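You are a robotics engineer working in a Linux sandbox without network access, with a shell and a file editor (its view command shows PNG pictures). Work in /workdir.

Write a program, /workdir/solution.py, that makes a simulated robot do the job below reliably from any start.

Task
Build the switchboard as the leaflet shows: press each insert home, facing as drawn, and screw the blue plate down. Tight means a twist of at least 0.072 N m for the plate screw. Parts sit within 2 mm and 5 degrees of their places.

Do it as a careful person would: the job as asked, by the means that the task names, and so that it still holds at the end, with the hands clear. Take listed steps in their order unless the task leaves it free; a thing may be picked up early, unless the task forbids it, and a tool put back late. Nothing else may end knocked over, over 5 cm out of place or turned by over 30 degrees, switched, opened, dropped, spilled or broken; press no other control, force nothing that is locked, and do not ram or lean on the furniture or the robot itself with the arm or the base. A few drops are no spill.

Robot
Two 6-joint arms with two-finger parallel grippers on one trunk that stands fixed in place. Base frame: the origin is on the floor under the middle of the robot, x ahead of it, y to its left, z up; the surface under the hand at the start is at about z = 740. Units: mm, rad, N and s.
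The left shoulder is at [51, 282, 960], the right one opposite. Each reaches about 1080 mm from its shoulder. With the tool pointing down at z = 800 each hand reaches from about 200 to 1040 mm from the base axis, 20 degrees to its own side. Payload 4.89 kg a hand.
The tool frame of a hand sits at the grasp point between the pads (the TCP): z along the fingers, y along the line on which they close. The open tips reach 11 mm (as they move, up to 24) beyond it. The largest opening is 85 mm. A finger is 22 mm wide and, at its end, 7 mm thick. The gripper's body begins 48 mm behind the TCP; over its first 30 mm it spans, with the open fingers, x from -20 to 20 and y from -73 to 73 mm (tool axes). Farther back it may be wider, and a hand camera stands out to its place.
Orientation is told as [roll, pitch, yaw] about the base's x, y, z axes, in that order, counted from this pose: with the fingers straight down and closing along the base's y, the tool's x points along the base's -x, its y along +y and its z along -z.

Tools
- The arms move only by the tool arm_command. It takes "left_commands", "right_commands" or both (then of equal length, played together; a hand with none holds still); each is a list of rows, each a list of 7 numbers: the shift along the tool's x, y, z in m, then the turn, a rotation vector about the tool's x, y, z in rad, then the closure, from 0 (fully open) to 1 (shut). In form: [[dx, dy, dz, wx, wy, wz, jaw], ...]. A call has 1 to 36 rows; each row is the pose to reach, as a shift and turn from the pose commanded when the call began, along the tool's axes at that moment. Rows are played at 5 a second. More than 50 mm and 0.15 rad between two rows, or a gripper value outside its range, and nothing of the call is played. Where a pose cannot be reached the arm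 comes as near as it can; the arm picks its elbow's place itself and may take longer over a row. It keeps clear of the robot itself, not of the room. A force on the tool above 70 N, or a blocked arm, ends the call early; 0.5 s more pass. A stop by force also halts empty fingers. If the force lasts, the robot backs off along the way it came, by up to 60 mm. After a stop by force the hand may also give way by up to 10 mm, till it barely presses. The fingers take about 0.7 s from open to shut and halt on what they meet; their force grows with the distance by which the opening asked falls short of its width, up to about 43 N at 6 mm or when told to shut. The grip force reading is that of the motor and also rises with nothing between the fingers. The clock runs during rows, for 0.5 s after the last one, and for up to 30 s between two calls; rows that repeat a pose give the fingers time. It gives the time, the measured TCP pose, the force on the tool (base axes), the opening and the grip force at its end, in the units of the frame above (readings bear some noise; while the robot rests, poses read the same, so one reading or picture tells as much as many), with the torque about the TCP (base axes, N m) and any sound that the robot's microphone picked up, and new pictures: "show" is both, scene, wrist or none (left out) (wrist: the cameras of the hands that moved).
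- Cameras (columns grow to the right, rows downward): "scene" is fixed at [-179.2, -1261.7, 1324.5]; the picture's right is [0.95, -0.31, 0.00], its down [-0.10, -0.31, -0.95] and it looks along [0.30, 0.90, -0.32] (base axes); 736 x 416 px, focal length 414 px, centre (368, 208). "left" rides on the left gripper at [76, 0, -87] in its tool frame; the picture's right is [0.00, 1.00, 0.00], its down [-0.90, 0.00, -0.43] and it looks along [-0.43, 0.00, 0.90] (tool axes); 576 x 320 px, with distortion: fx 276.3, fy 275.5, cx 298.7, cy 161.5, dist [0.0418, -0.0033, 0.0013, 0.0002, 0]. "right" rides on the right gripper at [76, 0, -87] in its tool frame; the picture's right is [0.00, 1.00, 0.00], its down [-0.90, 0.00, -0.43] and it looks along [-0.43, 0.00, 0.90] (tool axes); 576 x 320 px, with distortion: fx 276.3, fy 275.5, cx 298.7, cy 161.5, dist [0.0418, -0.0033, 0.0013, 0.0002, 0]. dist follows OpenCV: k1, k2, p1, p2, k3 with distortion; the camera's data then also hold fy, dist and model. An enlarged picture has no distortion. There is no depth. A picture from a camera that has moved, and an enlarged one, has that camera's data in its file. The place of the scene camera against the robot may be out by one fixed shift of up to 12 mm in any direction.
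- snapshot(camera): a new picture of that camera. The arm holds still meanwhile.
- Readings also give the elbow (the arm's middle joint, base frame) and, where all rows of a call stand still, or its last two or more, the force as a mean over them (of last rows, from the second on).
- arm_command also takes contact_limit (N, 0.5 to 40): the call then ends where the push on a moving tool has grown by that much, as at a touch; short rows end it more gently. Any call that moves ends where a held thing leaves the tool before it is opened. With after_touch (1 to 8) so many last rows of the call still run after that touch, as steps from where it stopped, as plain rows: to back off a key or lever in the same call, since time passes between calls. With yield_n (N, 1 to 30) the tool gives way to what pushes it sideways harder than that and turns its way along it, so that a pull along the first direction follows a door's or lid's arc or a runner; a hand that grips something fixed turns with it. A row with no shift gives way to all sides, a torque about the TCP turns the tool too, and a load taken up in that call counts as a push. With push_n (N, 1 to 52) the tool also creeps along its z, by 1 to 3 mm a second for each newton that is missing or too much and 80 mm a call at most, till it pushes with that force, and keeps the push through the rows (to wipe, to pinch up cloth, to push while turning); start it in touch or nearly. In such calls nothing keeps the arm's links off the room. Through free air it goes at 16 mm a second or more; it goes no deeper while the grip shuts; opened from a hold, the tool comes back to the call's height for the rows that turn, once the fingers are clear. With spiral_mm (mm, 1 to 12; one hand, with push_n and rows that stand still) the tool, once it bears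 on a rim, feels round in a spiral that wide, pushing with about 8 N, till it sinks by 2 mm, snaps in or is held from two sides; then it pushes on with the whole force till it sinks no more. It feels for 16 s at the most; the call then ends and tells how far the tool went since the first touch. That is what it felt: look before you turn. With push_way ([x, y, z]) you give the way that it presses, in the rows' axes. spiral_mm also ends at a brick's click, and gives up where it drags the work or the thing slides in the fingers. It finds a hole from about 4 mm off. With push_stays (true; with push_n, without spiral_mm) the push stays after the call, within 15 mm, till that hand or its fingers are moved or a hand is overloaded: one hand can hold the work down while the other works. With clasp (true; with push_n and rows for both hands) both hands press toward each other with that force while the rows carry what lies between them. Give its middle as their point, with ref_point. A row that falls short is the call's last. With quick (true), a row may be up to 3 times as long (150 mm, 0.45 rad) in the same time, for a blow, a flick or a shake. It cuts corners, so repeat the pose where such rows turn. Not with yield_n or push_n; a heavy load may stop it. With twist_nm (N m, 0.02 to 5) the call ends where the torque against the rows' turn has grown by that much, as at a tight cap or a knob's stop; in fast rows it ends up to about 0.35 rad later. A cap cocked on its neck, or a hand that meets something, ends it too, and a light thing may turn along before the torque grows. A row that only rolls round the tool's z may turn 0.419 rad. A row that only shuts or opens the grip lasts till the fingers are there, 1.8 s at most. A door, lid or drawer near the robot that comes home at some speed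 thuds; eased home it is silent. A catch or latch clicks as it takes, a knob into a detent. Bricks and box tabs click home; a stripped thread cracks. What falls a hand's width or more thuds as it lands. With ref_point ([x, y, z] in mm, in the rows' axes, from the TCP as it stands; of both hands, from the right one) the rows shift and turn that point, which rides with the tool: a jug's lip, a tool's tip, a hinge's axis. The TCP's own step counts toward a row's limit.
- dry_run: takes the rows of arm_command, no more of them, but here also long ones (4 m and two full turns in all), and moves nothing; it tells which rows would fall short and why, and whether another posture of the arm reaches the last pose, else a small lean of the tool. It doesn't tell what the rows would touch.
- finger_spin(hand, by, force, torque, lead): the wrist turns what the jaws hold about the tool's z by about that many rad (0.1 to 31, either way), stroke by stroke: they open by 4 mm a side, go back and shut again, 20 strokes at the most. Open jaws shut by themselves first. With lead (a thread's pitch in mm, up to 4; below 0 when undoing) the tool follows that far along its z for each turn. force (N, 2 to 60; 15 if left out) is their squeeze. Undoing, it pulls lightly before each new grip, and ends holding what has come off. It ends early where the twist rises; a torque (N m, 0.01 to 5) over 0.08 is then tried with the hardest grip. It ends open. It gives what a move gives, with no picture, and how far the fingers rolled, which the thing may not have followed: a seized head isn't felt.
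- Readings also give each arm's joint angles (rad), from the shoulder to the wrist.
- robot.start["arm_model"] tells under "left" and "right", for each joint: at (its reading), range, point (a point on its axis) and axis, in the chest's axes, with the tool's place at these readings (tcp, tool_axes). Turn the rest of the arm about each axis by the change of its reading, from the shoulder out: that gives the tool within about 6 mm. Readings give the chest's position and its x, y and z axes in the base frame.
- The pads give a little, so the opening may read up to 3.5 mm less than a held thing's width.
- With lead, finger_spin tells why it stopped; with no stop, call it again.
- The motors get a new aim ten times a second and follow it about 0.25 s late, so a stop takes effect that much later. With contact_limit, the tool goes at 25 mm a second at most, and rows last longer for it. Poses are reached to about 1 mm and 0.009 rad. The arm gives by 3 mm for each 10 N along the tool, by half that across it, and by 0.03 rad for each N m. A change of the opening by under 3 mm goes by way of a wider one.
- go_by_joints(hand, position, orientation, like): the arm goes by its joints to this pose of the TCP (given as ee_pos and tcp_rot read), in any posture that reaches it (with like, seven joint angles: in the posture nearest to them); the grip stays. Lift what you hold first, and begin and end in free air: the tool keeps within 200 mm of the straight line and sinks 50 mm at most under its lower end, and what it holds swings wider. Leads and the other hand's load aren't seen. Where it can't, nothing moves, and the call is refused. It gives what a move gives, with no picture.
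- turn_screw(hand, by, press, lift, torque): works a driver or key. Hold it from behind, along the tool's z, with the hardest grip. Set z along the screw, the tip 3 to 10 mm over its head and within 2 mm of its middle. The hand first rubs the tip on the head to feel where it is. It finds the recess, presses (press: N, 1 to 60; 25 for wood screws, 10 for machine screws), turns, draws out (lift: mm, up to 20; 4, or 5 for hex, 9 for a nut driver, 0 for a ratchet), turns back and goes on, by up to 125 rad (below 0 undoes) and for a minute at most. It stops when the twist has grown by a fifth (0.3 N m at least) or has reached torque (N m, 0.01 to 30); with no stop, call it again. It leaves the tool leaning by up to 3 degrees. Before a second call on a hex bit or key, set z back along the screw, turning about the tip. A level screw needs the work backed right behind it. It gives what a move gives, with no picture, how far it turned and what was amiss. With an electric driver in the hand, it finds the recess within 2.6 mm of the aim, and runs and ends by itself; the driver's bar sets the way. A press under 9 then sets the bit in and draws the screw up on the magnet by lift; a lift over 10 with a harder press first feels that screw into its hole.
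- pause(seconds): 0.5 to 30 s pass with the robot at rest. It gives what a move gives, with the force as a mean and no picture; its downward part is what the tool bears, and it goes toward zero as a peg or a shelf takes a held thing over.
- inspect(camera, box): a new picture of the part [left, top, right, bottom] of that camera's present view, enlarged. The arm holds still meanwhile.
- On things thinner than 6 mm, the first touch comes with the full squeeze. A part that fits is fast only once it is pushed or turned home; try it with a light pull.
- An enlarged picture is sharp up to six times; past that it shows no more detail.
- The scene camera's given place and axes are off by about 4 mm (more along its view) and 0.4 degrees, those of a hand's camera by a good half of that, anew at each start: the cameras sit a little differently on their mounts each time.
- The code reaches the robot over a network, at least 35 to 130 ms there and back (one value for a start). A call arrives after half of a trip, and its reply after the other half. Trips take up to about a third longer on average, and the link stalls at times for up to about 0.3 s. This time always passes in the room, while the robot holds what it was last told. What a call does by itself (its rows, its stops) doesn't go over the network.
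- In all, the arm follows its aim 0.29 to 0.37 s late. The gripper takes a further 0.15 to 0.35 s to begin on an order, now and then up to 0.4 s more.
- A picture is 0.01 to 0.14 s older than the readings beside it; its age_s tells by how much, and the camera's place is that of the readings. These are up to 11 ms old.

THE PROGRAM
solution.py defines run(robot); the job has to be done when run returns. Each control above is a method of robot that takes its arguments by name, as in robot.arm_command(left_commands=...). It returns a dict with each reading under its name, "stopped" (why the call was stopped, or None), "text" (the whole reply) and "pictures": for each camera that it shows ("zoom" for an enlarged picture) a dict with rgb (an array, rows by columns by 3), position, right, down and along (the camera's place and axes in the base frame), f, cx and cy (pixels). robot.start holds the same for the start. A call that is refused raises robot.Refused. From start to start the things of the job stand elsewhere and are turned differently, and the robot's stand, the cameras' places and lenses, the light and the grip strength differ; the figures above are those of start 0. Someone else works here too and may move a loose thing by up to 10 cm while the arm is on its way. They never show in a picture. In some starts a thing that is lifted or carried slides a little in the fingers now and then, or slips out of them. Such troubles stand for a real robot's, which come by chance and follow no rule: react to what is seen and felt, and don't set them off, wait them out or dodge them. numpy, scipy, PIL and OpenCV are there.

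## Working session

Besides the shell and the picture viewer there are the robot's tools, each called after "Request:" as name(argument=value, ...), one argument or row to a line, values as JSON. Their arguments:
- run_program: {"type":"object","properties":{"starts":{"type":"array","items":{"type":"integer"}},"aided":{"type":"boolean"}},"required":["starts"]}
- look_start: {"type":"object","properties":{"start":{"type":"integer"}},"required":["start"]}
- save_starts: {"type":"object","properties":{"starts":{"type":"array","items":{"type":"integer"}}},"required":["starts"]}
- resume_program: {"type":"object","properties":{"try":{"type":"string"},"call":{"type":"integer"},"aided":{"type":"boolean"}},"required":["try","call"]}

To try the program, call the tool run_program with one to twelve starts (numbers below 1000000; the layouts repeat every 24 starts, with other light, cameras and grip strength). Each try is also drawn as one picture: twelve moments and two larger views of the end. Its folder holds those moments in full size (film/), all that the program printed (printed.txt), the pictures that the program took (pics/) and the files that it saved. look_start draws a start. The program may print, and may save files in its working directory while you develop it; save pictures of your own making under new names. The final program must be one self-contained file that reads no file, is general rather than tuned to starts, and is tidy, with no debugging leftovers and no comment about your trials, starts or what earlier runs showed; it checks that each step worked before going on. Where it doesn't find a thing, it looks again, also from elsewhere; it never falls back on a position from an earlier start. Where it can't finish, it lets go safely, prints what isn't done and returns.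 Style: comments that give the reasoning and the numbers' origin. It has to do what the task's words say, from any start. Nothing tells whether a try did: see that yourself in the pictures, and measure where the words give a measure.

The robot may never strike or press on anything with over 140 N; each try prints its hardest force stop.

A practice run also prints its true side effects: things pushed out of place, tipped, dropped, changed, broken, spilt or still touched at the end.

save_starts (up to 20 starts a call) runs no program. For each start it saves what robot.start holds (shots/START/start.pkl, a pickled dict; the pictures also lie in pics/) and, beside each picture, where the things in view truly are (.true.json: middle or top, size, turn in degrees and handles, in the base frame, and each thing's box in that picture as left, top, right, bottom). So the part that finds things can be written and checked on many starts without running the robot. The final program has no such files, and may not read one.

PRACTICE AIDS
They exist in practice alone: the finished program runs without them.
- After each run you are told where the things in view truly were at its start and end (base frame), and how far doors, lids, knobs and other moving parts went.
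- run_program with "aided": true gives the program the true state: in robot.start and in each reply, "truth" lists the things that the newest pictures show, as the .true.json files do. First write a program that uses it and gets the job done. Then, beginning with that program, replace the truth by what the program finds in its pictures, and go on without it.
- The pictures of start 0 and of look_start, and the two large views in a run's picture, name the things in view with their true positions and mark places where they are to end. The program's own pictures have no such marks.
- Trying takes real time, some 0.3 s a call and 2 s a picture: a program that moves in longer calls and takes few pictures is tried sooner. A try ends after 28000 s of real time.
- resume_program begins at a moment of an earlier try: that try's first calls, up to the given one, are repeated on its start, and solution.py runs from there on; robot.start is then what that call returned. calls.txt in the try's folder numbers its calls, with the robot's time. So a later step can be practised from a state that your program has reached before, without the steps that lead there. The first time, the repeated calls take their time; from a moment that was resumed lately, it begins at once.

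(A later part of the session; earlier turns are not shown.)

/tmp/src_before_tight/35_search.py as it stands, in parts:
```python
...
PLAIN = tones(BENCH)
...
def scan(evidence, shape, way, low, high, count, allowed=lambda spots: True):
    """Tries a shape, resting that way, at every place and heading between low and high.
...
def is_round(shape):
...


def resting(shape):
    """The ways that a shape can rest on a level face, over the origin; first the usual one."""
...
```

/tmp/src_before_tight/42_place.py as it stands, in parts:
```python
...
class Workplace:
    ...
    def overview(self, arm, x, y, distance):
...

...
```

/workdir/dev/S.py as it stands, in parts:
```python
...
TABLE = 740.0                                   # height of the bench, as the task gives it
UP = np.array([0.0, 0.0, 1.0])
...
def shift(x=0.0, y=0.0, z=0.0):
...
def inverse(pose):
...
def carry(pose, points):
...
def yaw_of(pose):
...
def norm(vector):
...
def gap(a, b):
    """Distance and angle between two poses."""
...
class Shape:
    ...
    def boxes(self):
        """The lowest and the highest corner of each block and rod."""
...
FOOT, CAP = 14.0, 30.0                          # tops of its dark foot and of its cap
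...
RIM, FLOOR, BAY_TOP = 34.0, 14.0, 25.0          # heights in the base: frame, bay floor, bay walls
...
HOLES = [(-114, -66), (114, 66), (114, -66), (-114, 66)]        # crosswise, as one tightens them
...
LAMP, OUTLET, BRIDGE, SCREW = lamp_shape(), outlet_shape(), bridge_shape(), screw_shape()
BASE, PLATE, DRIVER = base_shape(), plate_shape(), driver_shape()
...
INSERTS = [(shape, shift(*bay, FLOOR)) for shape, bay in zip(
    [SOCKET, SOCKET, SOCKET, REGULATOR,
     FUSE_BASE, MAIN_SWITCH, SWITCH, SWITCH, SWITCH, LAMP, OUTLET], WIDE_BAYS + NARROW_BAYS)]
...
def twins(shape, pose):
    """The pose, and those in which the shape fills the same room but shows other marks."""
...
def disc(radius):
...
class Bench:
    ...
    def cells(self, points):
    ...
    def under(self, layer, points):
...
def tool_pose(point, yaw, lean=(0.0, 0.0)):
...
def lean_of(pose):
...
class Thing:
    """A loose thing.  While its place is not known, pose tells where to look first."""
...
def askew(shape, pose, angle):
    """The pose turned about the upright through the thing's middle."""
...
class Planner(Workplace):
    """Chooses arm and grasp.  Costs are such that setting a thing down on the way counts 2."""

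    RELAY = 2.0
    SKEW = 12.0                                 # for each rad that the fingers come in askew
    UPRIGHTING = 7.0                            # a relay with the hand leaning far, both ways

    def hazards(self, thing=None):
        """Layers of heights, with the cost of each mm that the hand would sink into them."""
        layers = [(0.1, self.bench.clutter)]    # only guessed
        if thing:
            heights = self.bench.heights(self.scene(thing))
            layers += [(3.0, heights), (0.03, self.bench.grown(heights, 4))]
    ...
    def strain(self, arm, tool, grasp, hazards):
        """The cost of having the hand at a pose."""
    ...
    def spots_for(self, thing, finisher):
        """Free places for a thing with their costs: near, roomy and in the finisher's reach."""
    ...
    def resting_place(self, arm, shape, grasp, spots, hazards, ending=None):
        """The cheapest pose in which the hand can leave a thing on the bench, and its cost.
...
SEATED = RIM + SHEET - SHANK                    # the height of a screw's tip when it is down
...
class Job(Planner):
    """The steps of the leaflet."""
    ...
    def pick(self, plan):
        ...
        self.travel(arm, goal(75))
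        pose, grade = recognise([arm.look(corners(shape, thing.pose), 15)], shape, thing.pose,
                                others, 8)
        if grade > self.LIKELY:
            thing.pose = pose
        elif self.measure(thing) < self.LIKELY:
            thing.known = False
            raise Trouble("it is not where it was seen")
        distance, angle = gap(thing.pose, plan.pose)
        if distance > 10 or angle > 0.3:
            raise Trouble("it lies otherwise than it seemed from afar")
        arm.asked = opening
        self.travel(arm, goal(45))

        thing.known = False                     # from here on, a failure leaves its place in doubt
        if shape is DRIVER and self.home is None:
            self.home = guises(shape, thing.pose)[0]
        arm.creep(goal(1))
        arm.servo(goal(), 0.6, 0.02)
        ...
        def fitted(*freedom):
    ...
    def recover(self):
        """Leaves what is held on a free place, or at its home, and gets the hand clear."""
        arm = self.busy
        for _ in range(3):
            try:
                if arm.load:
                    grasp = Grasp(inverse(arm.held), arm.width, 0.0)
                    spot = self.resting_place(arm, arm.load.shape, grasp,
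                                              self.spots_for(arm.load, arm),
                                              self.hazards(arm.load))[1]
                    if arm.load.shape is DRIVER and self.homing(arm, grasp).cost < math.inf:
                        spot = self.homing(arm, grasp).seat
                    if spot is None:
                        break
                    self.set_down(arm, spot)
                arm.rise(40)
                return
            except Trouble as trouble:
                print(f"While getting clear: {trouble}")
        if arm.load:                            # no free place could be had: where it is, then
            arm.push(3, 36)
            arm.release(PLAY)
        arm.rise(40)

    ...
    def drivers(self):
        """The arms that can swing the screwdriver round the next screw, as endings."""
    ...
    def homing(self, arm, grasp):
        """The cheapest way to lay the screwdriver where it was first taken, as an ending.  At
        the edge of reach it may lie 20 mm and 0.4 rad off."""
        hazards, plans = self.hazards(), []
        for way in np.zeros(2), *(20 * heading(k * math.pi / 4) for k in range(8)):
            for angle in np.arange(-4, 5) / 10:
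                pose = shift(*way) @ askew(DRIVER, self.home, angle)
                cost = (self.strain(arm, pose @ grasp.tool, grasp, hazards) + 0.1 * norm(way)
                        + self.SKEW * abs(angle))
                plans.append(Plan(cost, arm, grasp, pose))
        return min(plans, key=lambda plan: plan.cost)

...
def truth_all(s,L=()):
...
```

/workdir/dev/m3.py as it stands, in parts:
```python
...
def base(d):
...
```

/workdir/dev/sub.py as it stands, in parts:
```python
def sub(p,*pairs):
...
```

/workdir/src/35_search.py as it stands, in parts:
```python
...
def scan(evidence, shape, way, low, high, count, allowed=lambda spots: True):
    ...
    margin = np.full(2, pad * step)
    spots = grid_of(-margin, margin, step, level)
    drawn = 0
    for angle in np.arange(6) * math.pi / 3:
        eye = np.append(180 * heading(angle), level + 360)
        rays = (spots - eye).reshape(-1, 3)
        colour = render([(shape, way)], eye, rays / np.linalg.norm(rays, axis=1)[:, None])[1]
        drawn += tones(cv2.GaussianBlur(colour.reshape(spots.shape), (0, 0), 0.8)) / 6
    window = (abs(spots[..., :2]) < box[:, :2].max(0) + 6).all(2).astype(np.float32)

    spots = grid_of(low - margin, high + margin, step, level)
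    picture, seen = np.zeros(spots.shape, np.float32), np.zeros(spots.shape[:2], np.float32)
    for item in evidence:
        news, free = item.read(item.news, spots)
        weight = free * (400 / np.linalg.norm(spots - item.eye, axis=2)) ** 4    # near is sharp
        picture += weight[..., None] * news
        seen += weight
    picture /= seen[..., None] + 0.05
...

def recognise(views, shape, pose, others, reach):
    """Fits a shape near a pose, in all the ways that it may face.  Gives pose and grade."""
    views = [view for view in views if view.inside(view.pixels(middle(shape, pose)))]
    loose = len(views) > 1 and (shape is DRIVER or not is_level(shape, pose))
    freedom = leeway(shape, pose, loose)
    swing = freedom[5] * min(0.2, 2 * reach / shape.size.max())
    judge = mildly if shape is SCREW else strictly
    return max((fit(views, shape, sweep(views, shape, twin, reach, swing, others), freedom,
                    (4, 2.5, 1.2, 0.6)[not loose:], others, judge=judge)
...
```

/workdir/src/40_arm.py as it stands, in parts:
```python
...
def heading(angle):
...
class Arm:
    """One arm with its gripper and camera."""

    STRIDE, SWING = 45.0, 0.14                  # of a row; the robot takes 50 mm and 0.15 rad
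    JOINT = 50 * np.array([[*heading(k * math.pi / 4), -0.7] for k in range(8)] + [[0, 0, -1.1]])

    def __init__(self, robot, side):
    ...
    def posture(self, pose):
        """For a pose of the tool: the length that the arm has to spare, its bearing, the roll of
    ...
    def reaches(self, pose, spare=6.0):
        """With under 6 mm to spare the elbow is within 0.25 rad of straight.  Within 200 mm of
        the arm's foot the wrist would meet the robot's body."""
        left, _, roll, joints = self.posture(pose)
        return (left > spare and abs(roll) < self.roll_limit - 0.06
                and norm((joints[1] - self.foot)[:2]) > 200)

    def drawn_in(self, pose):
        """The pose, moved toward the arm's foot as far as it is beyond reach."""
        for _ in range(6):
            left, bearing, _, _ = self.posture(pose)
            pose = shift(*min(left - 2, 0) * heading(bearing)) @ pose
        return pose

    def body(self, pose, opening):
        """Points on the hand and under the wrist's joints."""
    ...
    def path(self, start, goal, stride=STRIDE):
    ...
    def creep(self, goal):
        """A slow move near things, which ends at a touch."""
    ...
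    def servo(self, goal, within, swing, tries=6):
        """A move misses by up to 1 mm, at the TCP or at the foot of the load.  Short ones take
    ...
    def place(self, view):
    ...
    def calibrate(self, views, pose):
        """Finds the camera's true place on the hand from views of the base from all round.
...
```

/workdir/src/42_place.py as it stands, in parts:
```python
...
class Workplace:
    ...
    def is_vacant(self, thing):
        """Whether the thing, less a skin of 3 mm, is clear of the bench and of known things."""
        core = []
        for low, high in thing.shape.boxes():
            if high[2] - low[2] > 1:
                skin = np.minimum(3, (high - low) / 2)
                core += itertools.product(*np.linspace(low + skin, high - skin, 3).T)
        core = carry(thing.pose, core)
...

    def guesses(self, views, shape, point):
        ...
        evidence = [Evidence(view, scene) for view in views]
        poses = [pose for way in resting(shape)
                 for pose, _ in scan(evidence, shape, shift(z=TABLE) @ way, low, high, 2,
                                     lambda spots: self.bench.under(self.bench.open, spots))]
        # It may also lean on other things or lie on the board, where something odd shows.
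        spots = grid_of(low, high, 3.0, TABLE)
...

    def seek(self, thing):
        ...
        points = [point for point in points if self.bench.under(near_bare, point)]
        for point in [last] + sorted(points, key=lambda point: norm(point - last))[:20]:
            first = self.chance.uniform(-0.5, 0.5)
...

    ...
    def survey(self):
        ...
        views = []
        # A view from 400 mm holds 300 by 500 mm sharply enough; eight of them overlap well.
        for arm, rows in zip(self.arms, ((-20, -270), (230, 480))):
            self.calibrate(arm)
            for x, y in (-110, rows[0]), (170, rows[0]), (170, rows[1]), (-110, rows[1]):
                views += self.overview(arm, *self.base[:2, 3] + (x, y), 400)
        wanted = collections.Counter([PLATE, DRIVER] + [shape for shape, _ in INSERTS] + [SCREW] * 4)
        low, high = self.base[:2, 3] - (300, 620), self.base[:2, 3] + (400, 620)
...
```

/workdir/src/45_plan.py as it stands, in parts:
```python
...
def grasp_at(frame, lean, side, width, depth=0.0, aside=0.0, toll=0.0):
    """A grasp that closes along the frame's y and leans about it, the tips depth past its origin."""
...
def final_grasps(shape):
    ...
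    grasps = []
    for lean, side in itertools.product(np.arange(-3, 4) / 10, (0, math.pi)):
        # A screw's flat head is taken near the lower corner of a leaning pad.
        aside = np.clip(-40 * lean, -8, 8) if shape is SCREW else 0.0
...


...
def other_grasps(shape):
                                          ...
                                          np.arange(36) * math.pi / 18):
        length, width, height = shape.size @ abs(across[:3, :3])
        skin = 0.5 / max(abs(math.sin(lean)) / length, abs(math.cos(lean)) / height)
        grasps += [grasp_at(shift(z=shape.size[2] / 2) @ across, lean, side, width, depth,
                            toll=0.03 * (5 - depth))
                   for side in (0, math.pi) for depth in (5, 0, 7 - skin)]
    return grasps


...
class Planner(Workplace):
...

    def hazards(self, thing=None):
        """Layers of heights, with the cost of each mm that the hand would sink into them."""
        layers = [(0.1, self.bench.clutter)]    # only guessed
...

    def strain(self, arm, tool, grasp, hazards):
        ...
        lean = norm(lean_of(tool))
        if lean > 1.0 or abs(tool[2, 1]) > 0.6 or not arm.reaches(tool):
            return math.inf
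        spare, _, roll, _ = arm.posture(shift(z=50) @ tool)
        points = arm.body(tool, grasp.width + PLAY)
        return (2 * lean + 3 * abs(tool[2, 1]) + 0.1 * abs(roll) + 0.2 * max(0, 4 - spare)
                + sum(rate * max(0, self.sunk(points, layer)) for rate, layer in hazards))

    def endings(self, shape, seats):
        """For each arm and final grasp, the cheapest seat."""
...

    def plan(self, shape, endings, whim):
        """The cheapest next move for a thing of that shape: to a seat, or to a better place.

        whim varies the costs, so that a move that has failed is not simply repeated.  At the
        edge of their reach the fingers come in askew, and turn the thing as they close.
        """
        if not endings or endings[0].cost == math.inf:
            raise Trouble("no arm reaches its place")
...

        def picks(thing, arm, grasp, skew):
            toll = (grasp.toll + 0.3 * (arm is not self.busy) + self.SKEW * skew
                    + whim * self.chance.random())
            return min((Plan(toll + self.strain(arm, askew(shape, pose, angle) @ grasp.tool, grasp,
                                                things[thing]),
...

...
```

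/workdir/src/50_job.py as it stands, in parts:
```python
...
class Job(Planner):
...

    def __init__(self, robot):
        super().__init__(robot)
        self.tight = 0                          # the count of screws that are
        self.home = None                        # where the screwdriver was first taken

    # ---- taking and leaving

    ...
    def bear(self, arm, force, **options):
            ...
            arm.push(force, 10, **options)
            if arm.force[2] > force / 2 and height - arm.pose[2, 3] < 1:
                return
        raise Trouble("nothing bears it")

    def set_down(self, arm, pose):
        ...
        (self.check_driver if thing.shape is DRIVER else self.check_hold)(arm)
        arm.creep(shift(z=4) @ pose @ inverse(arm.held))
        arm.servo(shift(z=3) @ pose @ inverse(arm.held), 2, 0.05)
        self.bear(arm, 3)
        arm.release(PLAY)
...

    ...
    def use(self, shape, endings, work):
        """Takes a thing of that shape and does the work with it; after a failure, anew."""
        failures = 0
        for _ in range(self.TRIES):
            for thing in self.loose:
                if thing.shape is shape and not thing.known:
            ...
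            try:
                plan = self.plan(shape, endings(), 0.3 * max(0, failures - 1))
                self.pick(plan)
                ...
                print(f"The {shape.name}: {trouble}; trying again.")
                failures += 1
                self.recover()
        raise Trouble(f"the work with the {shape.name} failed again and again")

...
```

```bash
cd /workdir && cp -r src /tmp/src_before && cat > /tmp/e1.py <<'EOF'
import sys; sys.path.insert(0,'dev')
from sub import sub
sub('src/35_search.py',
"""    window = (abs(spots[..., :2]) < box[:, :2].max(0) + 6).all(2).astype(np.float32)
""",
"""    window = np.float32((abs(spots[..., :2]) < box[:, :2].max(0) + 6).all(2))
    if shape is DRIVER:                         # other things may stand close beside its shaft
        window = cv2.dilate(np.float32(np.linalg.norm(drawn - PLAIN, axis=2) > 0.8), disc(1))
""",
"""def recognise(views, shape, pose, others, reach):
    \"\"\"Fits a shape near a pose, in all the ways that it may face.  Gives pose and grade.\"\"\"
""",
"""def recognise(views, shape, pose, others, reach):
    \"\"\"Fits a shape near a pose, in all the ways that it may face.  Gives pose and grade.\"\"\"
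    reach = max(reach, 8) if shape is DRIVER else reach         # a long thing's ends lie farther off
""")
sub('src/40_arm.py',
"""    STRIDE, SWING = 45.0, 0.14                  # of a row; the robot takes 50 mm and 0.15 rad
""",
"""    STRIDE, SWING = 45.0, 0.14                  # of a row; the robot takes 50 mm and 0.15 rad
    NEAR = 205.0                                # nearer to the foot, the wrist would meet the robot
""",
"""        \"\"\"With under 6 mm to spare the elbow is within 0.25 rad of straight.  Within 200 mm of
        the arm's foot the wrist would meet the robot's body.\"\"\"
        left, _, roll, joints = self.posture(pose)
        return (left > spare and abs(roll) < self.roll_limit - 0.06
                and norm((joints[1] - self.foot)[:2]) > 200)

    def drawn_in(self, pose):
        \"\"\"The pose, moved toward the arm's foot as far as it is beyond reach.\"\"\"
        for _ in range(6):
            left, bearing, _, _ = self.posture(pose)
            pose = shift(*min(left - 2, 0) * heading(bearing)) @ pose
        return pose
""",
"""        \"\"\"With under 6 mm to spare the elbow is within 0.25 rad of straight.\"\"\"
        left, _, roll, joints = self.posture(pose)
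        return (left > spare and abs(roll) < self.roll_limit - 0.06
                and norm((joints[1] - self.foot)[:2]) > self.NEAR)

    def drawn_in(self, pose):
        \"\"\"The pose, moved toward the arm's foot or away from it as far as it is out of reach.\"\"\"
        for _ in range(6):
            left, bearing, _, joints = self.posture(pose)
            cramped = self.NEAR - norm((joints[1] - self.foot)[:2])
            pose = shift(*(min(left - 2, 0) + max(cramped, 0)) * heading(bearing)) @ pose
        return pose
""")
sub('src/42_place.py',
"""        core = []
        for low, high in thing.shape.boxes():
            if high[2] - low[2] > 1:
                skin = np.minimum(3, (high - low) / 2)
""",
"""        core = []
        for low, high in thing.shape.boxes():
            if high[2] - low[2] > 1:
                skin = np.minimum(3 + 0.15 * (high - low) * is_round(thing.shape), (high - low) / 2)
""",
"""        poses = [pose for way in resting(shape)
                 for pose, _ in scan(evidence, shape, shift(z=TABLE) @ way, low, high, 2,
                                     lambda spots: self.bench.under(self.bench.open, spots))]
""",
"""        ways, allowed = resting(shape), self.bench.open | (shape is DRIVER)
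        poses = [pose for way in ways
                 for pose, _ in scan(evidence, shape, shift(z=TABLE) @ way, low, high,
                                     8 // len(ways), lambda spots: self.bench.under(allowed, spots))]
""",
"""sorted(points, key=lambda point: norm(point - last))[:20]""",
"""sorted(points, key=lambda point: norm(point - last))[:30]""",
"""        # A view from 400 mm holds 300 by 500 mm sharply enough; eight of them overlap well.
        for arm, rows in zip(self.arms, ((-20, -270), (230, 480))):
            self.calibrate(arm)
            for x, y in (-110, rows[0]), (170, rows[0]), (170, rows[1]), (-110, rows[1]):
                views += self.overview(arm, *self.base[:2, 3] + (x, y), 400)
""",
"""        # A view from 400 mm holds 300 by 500 mm sharply enough; ten of them overlap well.
        for arm, rows in zip(self.arms, ((-20, -270, -520), (230, 480))):
            self.calibrate(arm)
            for x, y in [(-110, y) for y in rows] + [(170, y) for y in rows[::-1]]:
                views += self.overview(arm, *self.base[:2, 3] + (x, y), 400)
""")
sub('src/45_plan.py',
"""    for lean, side in itertools.product(np.arange(-3, 4) / 10, (0, math.pi)):
""",
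"""    most = 5 if shape is SCREW else 3           # the far holes lie 30 mm beyond the far bays
    for lean, side in itertools.product(np.arange(-most, most + 1) / 10, (0, math.pi)):
""",
"""        length, width, height = shape.size @ abs(across[:3, :3])
        skin = 0.5 / max(abs(math.sin(lean)) / length, abs(math.cos(lean)) / height)
        grasps += [grasp_at(shift(z=shape.size[2] / 2) @ across, lean, side, width, depth,
                            toll=0.03 * (5 - depth))
                   for side in (0, math.pi) for depth in (5, 0, 7 - skin)]
""",
"""        # A knob or a rocker counts only where a pad would bear on it.
        size = shape.size if across[2, 1] > 0.5 else np.minimum(shape.size, [99, 99, CAP])
        length, width, height = size @ abs(across[:3, :3])
        skin = 0.5 / max(abs(math.sin(lean)) / length, abs(math.cos(lean)) / height)
        frame = shift(z=size[2] / 2) @ across
        grasps += [grasp_at(frame, lean, side, width, depth, toll=0.03 * (5 - depth))
                   for side in (0, math.pi) for depth in (5, 0, 8 - skin)]
""",
"""        if lean > 1.0 or abs(tool[2, 1]) > 0.6 or not arm.reaches(tool):
            return math.inf
""",
"""        if lean > 1.0 or abs(tool[2, 1]) > 0.6 or not (
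                arm.reaches(tool) and arm.reaches(tool @ shift(z=-45), -math.inf)):
            return math.inf
""",
"""        return (2 * lean + 3 * abs(tool[2, 1]) + 0.1 * abs(roll) + 0.2 * max(0, 4 - spare)
                + sum(""",
"""        # One failure there may have been chance; two outweigh 0.4 rad of lean.
        doubt = sum(0.7 * max(0, 1 - angle / 0.4) for distance, angle in
                    (gap(tool, pose) for pose in self.mishaps) if distance < 100)
        return (2 * lean + 3 * abs(tool[2, 1]) + 0.1 * abs(roll) + 0.2 * max(0, 4 - spare) + doubt
                + sum(""",
"""    def hazards(self, thing=None):
""",
"""    def __init__(self, robot):
        super().__init__(robot)
        self.mishaps = []                       # where the hand was when the step at hand failed

    def hazards(self, thing=None):
""",
"""    def plan(self, shape, endings, whim):
        \"\"\"The cheapest next move for a thing of that shape: to a seat, or to a better place.

        whim varies the costs, so that a move that has failed is not simply repeated.  At the
        edge of their reach the fingers come in askew, and turn the thing as they close.
        \"\"\"
""",
"""    def plan(self, shape, endings):
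        \"\"\"The cheapest next move for a thing of that shape: to a seat, or to a better place.

        At the edge of their reach the fingers come in askew, and turn the thing as they close.
        \"\"\"
""",
"""            toll = (grasp.toll + 0.3 * (arm is not self.busy) + self.SKEW * skew
                    + whim * self.chance.random())
""",
"""            toll = grasp.toll + 0.3 * (arm is not self.busy) + self.SKEW * skew
""")
sub('src/50_job.py',
"""        failures = 0
        for _ in range(self.TRIES):
""",
"""        self.mishaps = []
        for _ in range(self.TRIES):
""",
"""endings(), 0.3 * max(0, failures - 1))""", """endings())""",
"""                failures += 1
""",
"""                self.mishaps.append(self.busy.pose)
""",
"""            if arm.force[2] > force / 2 and height - arm.pose[2, 3] < 1:
""",
"""            if height - arm.pose[2, 3] < (1.0 if arm.force[2] > force / 2 else 0.4):
""",
"""        arm.creep(shift(z=4) @ pose @ inverse(arm.held))
        arm.servo(shift(z=3) @ pose @ inverse(arm.held), 2, 0.05)
""",
"""        low = shift(z=12 if thing.shape is DRIVER else 4) @ pose @ inverse(arm.held)
        arm.creep(low)
        arm.servo(low, 2, 0.05)
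""")
EOF
python3 /tmp/e1.py && dev/mk.sh dev/wrap.py && grep -n "set_down" -A40 runs/032_start33/out.txt | tail -150 | cut -c1-220 | head -120
```

```text
657- 1434   < comes_up left -> True 
658-The screwdriver: it left the fingers; trying again.
659- 1437  > recover
660-While getting clear: the left arm stopped short (stopped in row 2 (left hand): the held thing left the tool; the commanded pose is now the measured one)
661- 1440  > seek screwdriver(809.3 -427.5 886.8 y-20.1 t86.5)
662- 1464      fit [v186 v187 v188] board (753.6 3.7 739.1 y-99.8 t0.0) d [-1.7  0.6 -0.4] 1.2 g0.92
663- 1464   < track_board [v186 v187 v188] -> True (753.6 3.7 739.1 y-99.8 t0.0)
664- 1464      rec [v186 v187 v188] screwdriver (832.2 -416.8 743.4 y-78.3 t86.8) d [ 3.6  1.7 -2.8] 10.7 g0.60
665- 1464      rec [v186 v187 v188] screwdriver (640.2 -365.6 740.2 y-44.9 t82.4) d [  1.1 -19.5   1.9] 9.6 g0.00
666- 1464      rec [v186 v187 v188] screwdriver (767.1 -116.4 745.0 y101.8 t87.7) d [ 0.2 -2.3  1.3] 6.0 g0.35
667- 1464      rec [v186 v187 v188] screwdriver (832.3 -416.6 742.5 y-77.8 t86.6) d [-2.9 -3.7 15.8] 6.5 g0.51
668- 1464      rec [v186 v187 v188] screwdriver (964.4 -201.0 724.1 y33.2 t81.6) d [-4.7 -2.1 -0.7] 2.1 g0.15
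669- 1464      rec [v186 v187 v188] screwdriver (832.9 -375.0 661.9 y-89.3 t81.2) d [-3.8  1.1  7.7] 4.2 g0.05
670- 1464      rec [v186 v187 v188] screwdriver (932.0 -170.5 814.0 y44.4 t92.8) d [  7.1 -15.   -1.5] 11.0 g0.37
671- 1464   < guesses [v186 v187 v188] screwdriver [ 712.7 -392.1  740. ] -> [] 
672- 1489      fit [v189 v190 v191] board (753.5 3.8 739.1 y-99.7 t0.0) d [-0.1  0.2 -0.1] 0.1 g0.74
673- 1489   < track_board [v189 v190 v191] -> True (753.5 3.8 739.1 y-99.7 t0.0)
674- 1489      rec [v189 v190 v191] screwdriver (831.0 -417.4 745.1 y-78.3 t87.2) d [-1.  -2.7 -1.9] 4.9 g0.67
--
785: 1945   > set_down right (798.9 -380.3 744.4 y-0.6 t86.2)
786- 1956    > check_driver right
787- 1956       fit [v243] screwdriver (796.5 -378.4 801.5 y-0.1 t87.3) d [-2.   0.  -0.3] 1.2 g0.80
788- 1956       fit [v243] screwdriver (796.5 -378.4 801.5 y-0.1 t87.4) d [-2.   0.  -0.5] 2.9 g0.87
789- 1956       fit [v243] screwdriver (796.4 -378.4 801.5 y-0.1 t87.2) d [-2.1  0.  -0.1] 5.0 g0.80
790- 1956       fit [v243] screwdriver (800.3 -378.4 797.6 y-0.1 t85.1) d [-2.9  0.   0.1] 1.2 g0.12
791- 1956       fit [v243] screwdriver (802.5 -378.3 806.1 y-0.0 t89.9) d [-1.1  0.  -0. ] 0.6 g0.03
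792- 1956       fit [v243] screwdriver (800.5 -378.4 797.3 y-0.1 t84.9) d [-2.7  0.   0.2] 2.7 g0.11
793- 1956    < check_driver -> True 
794- 1961    < servo (670.3 -379.2 770.4 y179.5 t134.6) 2 0.05 -> None [ 0.2 -0.4  0.1]
795- 1963    < push 3 10 -> None tq0.01 [670.2 -379.9 770.0 y180 l0.79] F[0.1 0.  0.6] w26.7  
796- 1966    < push 3 10 -> None tq-0.01 [670.2 -379.9 769.9 y180 l0.79] F[-0.3 -0.1  0.4] w26.7  
797- 1969    < push 3 10 -> None tq-0.03 [670.1 -379.9 769.9 y180 l0.79] F[ 0.4 -0.2  0.4] w26.7  
798- 1972    < push 3 10 -> None tq0.01 [670.0 -379.9 769.9 y180 l0.79] F[ 0.  -0.5 -0.1] w26.7  
799- 1974    < push 3 10 -> None tq0.01 [669.9 -379.9 769.9 y180 l0.79] F[0.1 0.7 0.7] w26.7  
800: 1974   ! set_down nothing bears it
801-While getting clear: nothing bears it
802: 1974   > set_down right (804.5 -434.4 744.4 y-23.5 t86.2)
803- 1992    > check_driver right
804- 1992       fit [v244] screwdriver (805.5 -435.3 798.8 y-23.6 t86.3) d [-0.1 -0.  -0.3] 0.2 g0.90
805- 1992       fit [v244] screwdriver (805.5 -435.3 798.8 y-23.6 t86.5) d [-0.1 -0.  -0.5] 3.7 g0.90
806- 1992       fit [v244] screwdriver (805.5 -435.2 798.8 y-23.6 t86.2) d [-0.1 -0.  -0.1] 4.1 g0.85
807- 1992       fit [v244] screwdriver (808.6 -436.6 795.3 y-23.6 t84.4) d [-1.2  0.5  0. ] 1.7 g0.02
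808- 1992       fit [v244] screwdriver (805.6 -435.2 798.4 y-23.5 t86.4) d [-4.6  1.9 -0.4] 3.8 g0.81
809- 1992       fit [v244] screwdriver (809.5 -437.0 794.3 y-23.6 t83.7) d [-0.3  0.1  0.2] 1.6 g0.02
810- 1992    < check_driver -> True 
811- 1996    < servo (686.6 -383.3 770.8 y156.6 t134.8) 2 0.05 -> None [ 0.5  0.6 -0.2]
812- 1999    < push 3 10 -> None tq0.02 [686.7 -382.6 770.1 y157 l0.79] F[ 0.3 -0.7  3.3] w26.7  
813- 2002    < grip 34.00 -> None tq0.00 [686.7 -382.5 770.1 y157 l0.79] F[0.6 0.  0. ] w34.3  
814- 2006 < use -> Plan(3.29 right screwdriver(804.7 -433.8 744.4 y-23.5 t86.2) w26 [805.0 -293.6 766.1 y103 l0.79] seat(0.0 0.0 0.0 y-0.0 t0.0)) 
815- 2006 > use screwdriver  
816- 2006  < plan screwdriver [Plan(1.56 left None w26  seat(0.0 0.0 0.0 y-0.0 t0.0)) Plan(1.57 right None w26  seat(0.0 0.0 0.0 y-0.0 t0.0))] 0.00 -> Plan(3.49 right screwdriver(804.7 -433.8 744.4 y-23.5 t86.2) w26 [688
817- 2006  > pick Plan(3.49 right screwdriver(804.7 -433.8 744.4 y-23.5 t86.2) w26 [688.7 -383.4 766.7 y156 l0.78] seat(0.0 0.0 0.0 y-0.0 t0.0))
818- 2007     rec [v245] screwdriver (805.5 -434.3 744.4 y-23.9 t86.2) d [ 1.2  0.1 -0. ] 0.4 g0.79
819- 2014   < servo (689.9 -383.1 766.6 y156.1 t135.1) 0.60 0.02 -> None [0.1 0.4 0. ]
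820- 2014     fit [v246] screwdriver (805.4 -434.0 744.4 y-23.8 t86.2) d [-0.2  0.2 -0. ] 0.1 g0.83
821- 2014   < servo (689.7 -382.9 766.6 y156.2 t135.1) 1.00 0.04 -> None [0.3 0.2 0. ]
822- 2016   < grip 0 -> None tq-0.01 [690.0 -382.7 766.7 y156 l0.78] F[ 0.7 -0.9 -0.3] w27.0  
823- 2016     fit [v247] screwdriver (805.4 -433.6 744.1 y-23.9 t86.1) d [0.  0.3 0. ] 0.0 g0.93
824- 2018   < comes_up right -> True 
825- 2021  > tighten right -2
826- 2021   > find_tip right [114. -66.]
827- 2026    > check_driver right
828- 2026       fit [v248] screwdriver (671.6 -84.6 820.6 y-150.9 t0.5) d [-0.1  0.   0.1] 0.2 g0.57
829- 2026       fit [v248] screwdriver (671.5 -84.7 820.5 y-150.9 t0.7) d [0.1 0.1 0. ] 3.7 g0.57
830- 2026       fit [v248] screwdriver (671.7 -84.4 820.6 y-150.9 t0.3) d [-0.4 -0.1  0.1] 3.9 g0.58
831- 2026       fit [v248] screwdriver (674.7 -82.5 817.2 y-150.9 t1.5) d [0.1 0.1 1.7] 1.9 g0.32
832- 2026       fit [v248] screwdriver (657.4 -92.2 819.8 y-150.9 t9.3) d [-0.2 -0.2  2.9] 5.0 g0.34
833- 2026       fit [v248] screwdriver (676.0 -81.7 816.0 y-150.9 t2.5) d [-0.1 -0.1  0.4] 1.3 g0.33
834- 2026    < check_driver -> True 
835- 2026       fit [v249] board (753.7 2.6 738.7 y-99.9 t0.0) d [ 0.4 -0.3  0.1] 0.1 g0.95
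836- 2026    < track_board [v249] -> True (753.7 2.6 738.7 y-99.9 t0.0)
837- 2035    lower_tip 1.2
838- 2044   K h6.1 off [0.4 0.7] F [ 1.2 -0.7  7.2] sw101 held [ 73.5   0.2 106.4] sl0.706 753.5 2.8 738.7 y-99.8 v251 tip[-0.3  0.5]   
839- 2057   K h5.8 off [0.4 1. ] F [ 0.6 -1.2  4.3] sw101 held [ 72.9  -0.2 106.9] sl0.698 753.4 3.0 738.7 y-99.7 v252 tip[-0.8  0.4]   
840- 2070   K h6.0 off [0.1 1.1] F [ 0.6 -0.8  4.3] sw101 held [ 73.4   0.2 106.4] sl0.705 753.2 2.8 738.7 y-99.7 v253 tip[ 0.6 -0.5]   
841- 2081   K h5.7 off [0.1 0.5] F [ 1.  -1.5  6.4] sw101 held [ 74.4   0.2 105.8] sl0.716 753.2 2.7 738.7 y-99.7 v254 tip[1.3 0. ]   
842- 2095   K h5.7 off [0.1 0.9] F [0.9 0.5 5.1] sw101 held [ 74.6   0.3 105.7] sl0.718 753.0 2.6 738.7 y-99.7 v255 tip[ 0.3 -0.1]   
--
901: 2389   > set_down right (804.5 -434.4 744.4 y-23.5 t86.2)
902- 2399    > check_driver right
903- 2399       fit [v286] screwdriver (803.3 -432.7 801.0 y-23.3 t87.2) d [-2.7  1.3  0.2] 0.8 g0.65
904- 2399       fit [v286] screwdriver (803.4 -432.7 801.0 y-23.3 t87.3) d [-2.7  1.3 -0. ] 3.1 g0.67
905- 2399       fit [v286] screwdriver (803.3 -432.7 801.0 y-23.3 t87.1) d [-2.8  1.3  0.4] 4.7 g0.65
906- 2399       fit [v286] screwdriver (807.0 -434.3 796.7 y-23.3 t85.0) d [-3.3  1.6  0.1] 1.4 g0.24
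907- 2399       fit [v286] screwdriver (810.5 -436.4 805.9 y-23.5 t90.2) d [-0.  0.  0.] 0.2 g0.01
908- 2399       fit [v286] screwdriver (809.0 -435.3 794.0 y-23.3 t83.5) d [-1.1  0.6  0.1] 1.1 g0.11
909- 2399    < check_driver -> True 
910: 2402   ! set_down the right arm stopped short (stopped in row 12 (right hand): the force on the tool changed by as much as was asked; the commanded pose now lies on the row's line, as far along as the tool got)
911-While getting clear: the right arm stopped short (stopped in row 12 (right hand): the force on the tool changed by as much as was asked; the commanded pose now lies on the row's line, as far along as the tool got)
912: 2402   > set_down right (808.2 -424.8 744.4 y-17.8 t86.2)
913- 2409    > check_driver right
914- 2409       fit [v287] screwdriver (810.0 -425.8 797.1 y-17.7 t85.3) d [ 0.2 -0.  -0.1] 0.8 g0.65
915- 2409       fit [v287] screwdriver (810.0 -425.8 797.1 y-17.7 t85.4) d [ 0.3 -0.  -0.3] 4.6 g0.65
916- 2409       fit [v287] screwdriver (809.9 -425.7 797.1 y-17.7 t85.2) d [ 0.2 -0.   0.2] 3.1 g0.68
917- 2409       fit [v287] screwdriver (813.1 -426.8 793.3 y-17.7 t83.4) d [-1.   0.4  0. ] 2.7 g0.30
918- 2409       fit [v287] screwdriver (810.1 -425.8 797.0 y-17.7 t85.5) d [-4.4  1.5 -0. ] 4.6 g0.66
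919- 2409       fit [v287] screwdriver (813.2 -426.8 793.2 y-17.7 t83.2) d [-1.   0.4  0.2] 1.2 g0.28
920- 2409    < check_driver -> True 
921: 2413   ! set_down the right arm stopped short (stopped in row 12 (right hand): the force on the tool changed by as much as was asked; the commanded pose now lies on the row's line, as far along as the tool got)
922-While getting clear: the right arm stopped short (stopped in row 12 (right hand): the force on the tool changed by as much as was asked; the commanded pose now lies on the row's line, as far along as the tool got)
923: 2413   > set_down right (808.2 -424.8 744.4 y-17.8 t86.2)
924- 2419    > check_driver right
925- 2419       fit [v288] screwdriver (808.5 -425.6 796.9 y-18.2 t85.3) d [ 0.  -0.1 -0.2] 0.7 g0.58
926- 2419       fit [v288] screwdriver (808.5 -425.6 796.9 y-18.3 t85.4) d [ 0.1 -0.1 -0.4] 4.6 g0.53
927- 2419       fit [v288] screwdriver (808.4 -425.6 796.9 y-18.2 t85.2) d [-0.  -0.1  0.1] 3.2 g0.65
928- 2419       fit [v288] screwdriver (811.3 -426.5 793.7 y-18.3 t83.7) d [-1.7  0.5 -0.1] 2.4 g0.35
929- 2419       fit [v288] screwdriver (808.6 -425.7 796.8 y-18.3 t85.5) d [-4.6  1.4 -0.2] 4.6 g0.62
930- 2419       fit [v288] screwdriver (811.5 -426.6 793.3 y-18.3 t83.3) d [-1.3  0.4  0.1] 1.3 g0.11
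931- 2419    < check_driver -> True 
932: 2423   ! set_down the right arm stopped short (stopped in row 12 (right hand): the force on the tool changed by as much as was asked; the commanded pose now lies on the row's line, as far along as the tool got)
933-While getting clear: the right arm stopped short (stopped in row 12 (right hand): the force on the tool changed by as much as was asked; the commanded pose now lies on the row's line, as far along as the tool got)
934- 2431   < push 3 36 -> None tq0.03 [684.3 -386.5 774.1 y162 l0.83] F[ 0.4 -0.7  1.2] w25.8  
935- 2433   < grip 34.00 -> None tq0.01 [684.2 -386.3 772.9 y162 l0.83] F[-0.4 -0.2  0.4] w34.4  
936- 2435 < use -> Plan(3.49 right screwdriver(806.7 -426.4 753.5 y-17.7 t86.1) w26 [688.7 -383.4 766.7 y156 l0.78] seat(0.0 0.0 0.0 y-0.0 t0.0)) 
937- 2435 > use screwdriver  
938- 2435  > seek screwdriver(806.7 -426.4 753.5 y-17.7 t86.1)
939- 2455      fit [v289 v290 v291] board (751.9 4.7 738.5 y-100.4 t0.0) d [ 1.2  0.2 -0.1] 0.3 g0.98
940- 2455   < track_board [v289 v290 v291] -> True (751.9 4.7 738.5 y-100.4 t0.0)
941- 2455      rec [v289 v290 v291] screwdriver (809.4 -425.3 746.1 y-17.5 t87.1) d [-3.4 -8.9 -0.6] 12.0 g0.20
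942- 2455      rec [v289 v290 v291] screwdriver (519.3 -315.1 759.9 y156.1 t91.7) d [2.5 4.3 4.9] 7.7 g0.30
```

```bash
cd /workdir && cat > /tmp/e2.py <<'EOF'
import sys; sys.path.insert(0,'dev')
from sub import sub
sub('src/45_plan.py',
"""    SKEW = 12.0  ""","""    SKEW = 20.0  """)
sub('src/50_job.py',
"""        distance, angle = gap(thing.pose, plan.pose)
        if distance > 10 or angle > 0.3:
""",
"""        if plan.seat is None:                   # how it faces does not matter yet
            thing.pose = min(twins(shape, thing.pose), key=lambda twin: gap(twin, plan.pose)[1])
        distance, angle = gap(thing.pose, plan.pose)
        if distance > 10 or angle > 0.3:
""",
"""                    spot = self.resting_place(arm, arm.load.shape, grasp,
                                              self.spots_for(arm.load, arm),
                                              self.hazards(arm.load))[1]
                    if arm.load.shape is DRIVER and self.homing(arm, grasp).cost < math.inf:
                        spot = self.homing(arm, grasp).seat
""",
"""                    cost, spot = self.resting_place(arm, arm.load.shape, grasp,
                                                    self.spots_for(arm.load, arm),
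                                                    self.hazards(arm.load))
                    if arm.load.shape is DRIVER and self.homing(arm, grasp).cost < cost + self.RELAY:
                        spot = self.homing(arm, grasp).seat
""",
"""                cost = (self.strain(arm, pose @ grasp.tool, grasp, hazards) + 0.1 * norm(way)
                        + self.SKEW * abs(angle))
""",
"""                off_bare = 1 - self.bench.under(self.bench.bare, carry(pose, DRIVER.points)).mean()
                cost = (self.strain(arm, pose @ grasp.tool, grasp, hazards) + 0.1 * norm(way)
                        + self.SKEW * abs(angle) + 20 * off_bare)
""")
EOF
python3 /tmp/e2.py && dev/mk.sh dev/wrap.py && cat > dev/t32.py <<'EOF'
# plan every part of every layout offline
import sys; sys.path.insert(0,'dev')
from S import *
class R: pass
for s in map(int,sys.argv[1:]) if len(sys.argv)>1 else range(24):
    r=R(); r.start=pickle.load(open('shots/%d/start.pkl'%s,'rb')); j=Job(r); T=truth_all(s)
    j.base=[p for sh,p in T if sh is BASE][0]; j.loose=[Thing(sh,p) for sh,p in T if sh is not BASE]
    j.bench.bare[:]=0; c=j.bench.cells(j.base[:3,3]); j.bench.bare[c[1]-250:c[1]+250,c[0]-150:c[0]+150]=1
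    out=[]; t0=time.time()
    steps=[(sh,[seat]) for sh,seat in INSERTS]+[(PLATE,[shift(z=RIM)])]+[(SCREW,[shift(x,y,SEATED)]) for x,y in HOLES]
    for sh,seats in steps:
        E=j.endings(sh,seats)
        if sh is SCREW:
            out.append('S%s%.1f/l%.1f'%(E[0].arm.side[0],E[0].cost,norm(lean_of(E[0].grasp.tool)))); continue
        if not any(t.shape is sh for t in j.loose): out.append('?'+sh.name); continue
        try: p=j.plan(sh,E)
        except Trouble as e: out.append('!!%s %s'%(sh.name,e)); continue
        tool=askew(sh,p.pose,p.skew)@p.grasp.tool
        if p.seat is None or p.cost>1.5: out.append('%s(%.0f %.0f) %s %s c%.1f l%.2f sk%.2f toll%.2f sp%.0f'%(sh.name,*p.pose[:2,3],p.arm.side[0],'relay' if p.seat is None else 'direct',p.cost,norm(lean_of(tool)),p.skew,p.grasp.toll,p.arm.posture(tool)[0]))
        j.loose.remove(p.thing); j.fitted.append((sh,seats[0])); j.busy=p.arm
    D=[]
    for k in range(4):
        j.tight=k; D.append(''.join(p.arm.side[0] for p in j.drivers()) or '!!')
    print(s,'base %.0f %.0f'%tuple(j.base[:2,3]),'%.0fs'%(time.time()-t0),D,' | '.join(out),flush=True)
EOF
python3 dev/t32.py 0 1 2 3 4 5 6 7 8 9 10 11 > /tmp/a.txt & python3 dev/t32.py 12 13 14 15 16 17 18 19 20 21 22 23 > /tmp/b.txt; wait; cat /tmp/a.txt /tmp/b.txt
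```

```text
0 base 752 -128 4s ['lr', 'r', 'lr', 'lr'] regulator(931 195) l relay c2.6 l0.00 sk0.00 toll0.00 sp25 | Sr0.1/l0.0 | Sr0.1/l0.0 | Sr0.1/l0.0 | Sr0.0/l0.0
1 base 592 -133 3s ['lr', 'lr', 'lr', 'lr'] Sr0.1/l0.0 | Sr0.1/l0.0 | Sr0.1/l0.0 | Sr0.0/l0.0
2 base 789 -3 4s ['lr', 'rl', 'rl', 'lr'] cream switch(1078 360) l relay c5.5 l0.70 sk0.00 toll0.00 sp16 | Sr0.1/l0.0 | Sr0.1/l0.0 | Sl0.1/l0.0 | Sr0.0/l0.0
3 base 842 -77 3s ['rl', 'r', 'lr', 'rl'] socket(983 304) l relay c3.5 l0.17 sk0.00 toll0.00 sp40 | regulator(966 -101) r direct c1.7 l0.30 sk0.00 toll0.00 sp23 | Sr0.1/l0.0 | Sr0.1/l0.0 | Sr0.1/l0.0 | Sl0.2/l0.1
4 base 582 -95 3s ['rl', 'lr', 'lr', 'rl'] ?main switch | ?cream switch | Sl0.0/l0.0 | Sl0.0/l0.0 | Sl0.1/l0.0 | Sl0.1/l0.0
5 base 805 -52 4s ['rl', 'lr', 'lr', 'rl'] socket(978 13) l relay c4.9 l0.52 sk0.00 toll0.15 sp16 | Sr0.1/l0.0 | Sr0.1/l0.0 | Sr0.0/l0.0 | Sl0.1/l0.0
6 base 784 -143 7s ['lr', 'r', 'lr', 'lr'] socket(922 -38) r relay c3.7 l0.17 sk0.00 toll0.00 sp26 | regulator(1056 34) l relay c10.6 l0.87 sk-0.15 toll0.61 sp11 | fuse base(1023 180) l relay c4.0 l0.35 sk0.00 toll0.00 sp10 | Sr0.1/l0.0 | Sr0.1/l0.0 | Sr0.1/l0.0 | Sr0.0/l0.0
7 base 820 -154 6s ['r', 'lr', 'lr', 'lr'] socket(966 0) r relay c4.0 l0.35 sk0.00 toll0.00 sp10 | cream switch(823 207) l relay c2.9 l0.00 sk0.00 toll0.00 sp134 | cream switch(963 -73) r relay c4.3 l0.35 sk0.00 toll0.00 sp40 | Sr0.1/l0.0 | Sr0.1/l0.0 | Sr0.0/l0.0 | Sr0.1/l0.0
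8 base 685 -190 2s ['lr', 'rl', 'lr', 'lr'] Sr0.1/l0.0 | Sr0.1/l0.0 | Sr0.1/l0.0 | Sr0.0/l0.0
9 base 758 -5 4s ['rl', 'lr', 'lr', 'rl'] socket(1075 303) l relay c5.4 l0.52 sk0.00 toll0.43 sp8 | Sr0.1/l0.0 | Sr0.1/l0.0 | Sr0.0/l0.0 | Sl0.1/l0.0
10 base 727 -125 3s ['lr', 'lr', 'lr', 'lr'] Sr0.1/l0.0 | Sr0.1/l0.0 | Sr0.0/l0.0 | Sr0.0/l0.0
11 base 822 -34 4s ['rl', 'rl', 'lr', 'rl'] ?socket | regulator(908 198) l relay c2.7 l0.00 sk0.00 toll0.00 sp48 | Sr0.1/l0.0 | Sr0.1/l0.0 | Sr0.0/l0.0 | Sl0.1/l0.0
12 base 798 -90 8s ['rl', 'r', 'lr', 'rl'] socket(930 10) l relay c3.4 l0.17 sk0.00 toll0.00 sp7 | regulator(1051 194) l relay c5.0 l0.52 sk0.00 toll0.00 sp12 | fuse base(992 90) l relay c4.9 l0.52 sk0.00 toll0.00 sp15 | Sr0.1/l0.0 | Sr0.1/l0.0 | Sr0.1/l0.0 | Sr0.2/l0.1
13 base 713 -236 4s ['lr', 'r', 'lr', 'lr'] socket(860 217) l direct c2.3 l0.30 sk0.00 toll0.00 sp51 | cream switch(986 88) l relay c4.2 l0.35 sk0.00 toll0.00 sp24 | Sr0.1/l0.0 | Sr0.1/l0.0 | Sr0.1/l0.0 | Sr0.0/l0.0
14 base 874 -199 11s ['lr', 'r', 'r', 'lr'] socket(946 283) l relay c3.1 l0.00 sk0.00 toll0.00 sp29 | regulator(990 56) l relay c4.1 l0.35 sk0.00 toll0.00 sp9 | cream switch(871 140) l relay c2.8 l0.00 sk0.00 toll0.00 sp68 | pilot lamp(970 -4) l relay c4.6 l0.52 sk0.00 toll0.00 sp33 | Sr0.0/l0.0 | Sr0.4/l0.2 | Sr0.1/l0.0 | Sr0.1/l0.0
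15 base 743 -17 3s ['rl', 'lr', 'lr', 'rl'] Sr0.1/l0.0 | Sr0.1/l0.0 | Sr0.0/l0.0 | Sr0.0/l0.0
16 base 829 -56 5s ['rl', 'r', 'lr', 'rl'] socket(951 277) l direct c1.7 l0.30 sk0.00 toll0.00 sp62 | regulator(650 379) l relay c2.7 l0.00 sk0.00 toll0.00 sp336 | cream switch(981 -39) r relay c4.4 l0.35 sk0.00 toll0.00 sp11 | Sr0.1/l0.0 | Sr0.1/l0.0 | Sr0.0/l0.0 | Sl0.2/l0.1
17 base 807 -100 6s ['rl', 'r', 'lr', 'rl'] cream switch(1016 141) l relay c4.0 l0.35 sk0.00 toll0.00 sp14 | charging outlet(984 57) l relay c4.3 l0.35 sk0.00 toll0.15 sp7 | Sr0.1/l0.0 | Sr0.1/l0.0 | Sr0.1/l0.0 | Sr0.2/l0.1
18 base 795 -76 9s ['rl', 'r', 'lr', 'rl'] socket(956 73) l relay c3.9 l0.17 sk0.00 toll0.00 sp7 | socket(970 -52) r relay c4.5 l0.35 sk0.00 toll0.00 sp13 | cream switch(1062 194) l relay c5.4 l0.70 sk0.00 toll0.00 sp13 | Sr0.1/l0.0 | Sr0.1/l0.0 | Sr0.1/l0.0 | Sr0.2/l0.1
19 base 570 30 3s ['rl', 'lr', 'lr', 'rl'] Sl0.1/l0.0 | Sl0.0/l0.0 | Sl0.1/l0.0 | Sl0.1/l0.0
20 base 905 -203 16s ['r', 'r', 'lr', 'r'] socket(934 162) l relay c3.3 l0.00 sk0.00 toll0.00 sp14 | socket(966 91) l relay c3.4 l0.20 sk0.00 toll0.00 sp9 | socket(1055 96) l relay c5.5 l0.70 sk0.00 toll0.00 sp21 | regulator(973 14) l relay c4.7 l0.52 sk0.00 toll0.00 sp13 | cream switch(808 272) l relay c2.9 l0.00 sk0.00 toll0.00 sp163 | pilot lamp(859 191) l relay c2.5 l0.00 sk0.00 toll0.00 sp94 | fuse bridge(1055 -50) r relay c12.8 l0.87 sk0.30 toll0.47 sp18 | Sr0.8/l0.4 | Sr0.1/l0.0 | Sr0.0/l0.0 | Sr0.8/l0.4
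21 base 708 -53 8s ['rl', 'lr', 'lr', 'rl'] fuse bridge(1049 240) l relay c5.1 l0.52 sk0.00 toll0.33 sp8 | Sr0.1/l0.0 | Sr0.1/l0.0 | Sr0.1/l0.0 | Sr0.0/l0.0
22 base 840 -107 7s ['rl', 'r', 'lr', 'rl'] socket(944 260) l relay c3.0 l0.00 sk0.00 toll0.00 sp27 | regulator(924 80) l relay c3.2 l0.10 sk0.00 toll0.00 sp9 | fuse base(1017 209) l relay c4.0 l0.35 sk0.00 toll0.00 sp29 | Sr0.1/l0.0 | Sr0.1/l0.0 | Sr0.1/l0.0 | Sl0.2/l0.1
23 base 761 -198 4s ['lr', 'r', 'lr', 'lr'] socket(807 157) r direct c1.5 l0.30 sk0.00 toll0.00 sp16 | cream switch(936 95) l relay c3.6 l0.17 sk0.00 toll0.00 sp25 | Sr0.1/l0.0 | Sr0.1/l0.0 | Sr0.1/l0.0 | Sr0.0/l0.0
```

```bash
cd /workdir && cat > dev/t33.py <<'EOF'
import sys; sys.path.insert(0,'dev')
from S import *
class R: pass
for s,name in (6,'regulator'),(20,'fuse bridge'),(9,'socket'),(21,'fuse bridge'):
    r=R(); r.start=pickle.load(open('shots/%d/start.pkl'%s,'rb')); j=Job(r); T=truth_all(s)
    sh,p=max(((sh,p) for sh,p in T if sh.name==name),key=lambda x:x[1][0,3])
    for a in j.arms:
        print(s,name,p[:2,3],'yaw %.0f'%math.degrees(yaw_of(p)),a.side,'bearing %.0f'%math.degrees(a.bearing(p[:3,3])),'dist %.0f'%norm((p[:3,3]-a.foot)[:2]),a.hand,a.link,a.span,a.offset)
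        for off in (0,.2,.4,.6,.78,-.2,-.4,-.6,-.78):
            b=a.bearing(p[:3,3])+off
            print('   off',off,[round(a.posture(tool_pose(p[:3,3]+15*UP,b,l*heading(b))@shift(z=-22))[0]) for l in (0.5,0.7,0.87,1.0,1.1,1.2,1.3)]) if s==6 and a.side=='left' or off==0 else None
EOF
python3 dev/t33.py
```

```text
6 regulator [1056.   34.] yaw -169 right bearing 24 dist 1095 242.01095999999998 99.98736999999997 817.0196529854124 133.9561
   off 0 [-54, -24, -8, -4, -5, -9, -18]
6 regulator [1056.   34.] yaw -169 left bearing -21 dist 1068 242.03294000000002 99.98072 817.0215438789058 -133.99296
   off 0 [-27, 3, 18, 23, 21, 16, 8]
   off 0.2 [-30, -1, 13, 17, 15, 10, 1]
   off 0.4 [-38, -12, 1, 3, 0, -6, -16]
   off 0.6 [-50, -27, -18, -18, -22, -30, -42]
   off 0.78 [-64, -45, -38, -40, -46, -56, -70]
   off -0.2 [-29, 1, 16, 20, 19, 13, 3]
   off -0.4 [-36, -7, 7, 10, 7, 1, -11]
   off -0.6 [-47, -20, -8, -6, -10, -18, -32]
   off -0.78 [-60, -37, -26, -24, -28, -37, -52]
20 fuse bridge [1055.  -50.] yaw 71 right bearing 20 dist 1062 242.04945999999998 100.04081 816.960624968267 134.06887
   off 0 [-21, 10, 25, 29, 28, 23, 14]
20 fuse bridge [1055.  -50.] yaw 71 left bearing -25 dist 1100 242.01166000000003 100.00223999999997 817.003613200764 -134.05620000000002
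   off 0 [-60, -30, -14, -10, -10, -15, -24]
9 socket [1075.  303.] yaw 49 right bearing 35 dist 1246 242.11175000000003 100.07713999999993 816.9964136903268 133.95759999999999
   off 0 [-207, -176, -160, -155, -155, -159, -166]
9 socket [1075.  303.] yaw 49 left bearing -7 dist 1022 242.03345 99.97972999999998 817.0555960105546 -134.05678000000003
   off 0 [20, 50, 65, 69, 67, 62, 53]
21 fuse bridge [1049.  240.] yaw 34 right bearing 34 dist 1189 242.00994 100.04264000000006 817.0251597310202 133.94492
   off 0 [-149, -119, -103, -98, -98, -102, -110]
21 fuse bridge [1049.  240.] yaw 34 left bearing -10 dist 1005 242.00179 100.02814999999998 816.9136604920267 -133.95824
   off 0 [36, 66, 81, 85, 84, 78, 69]
```

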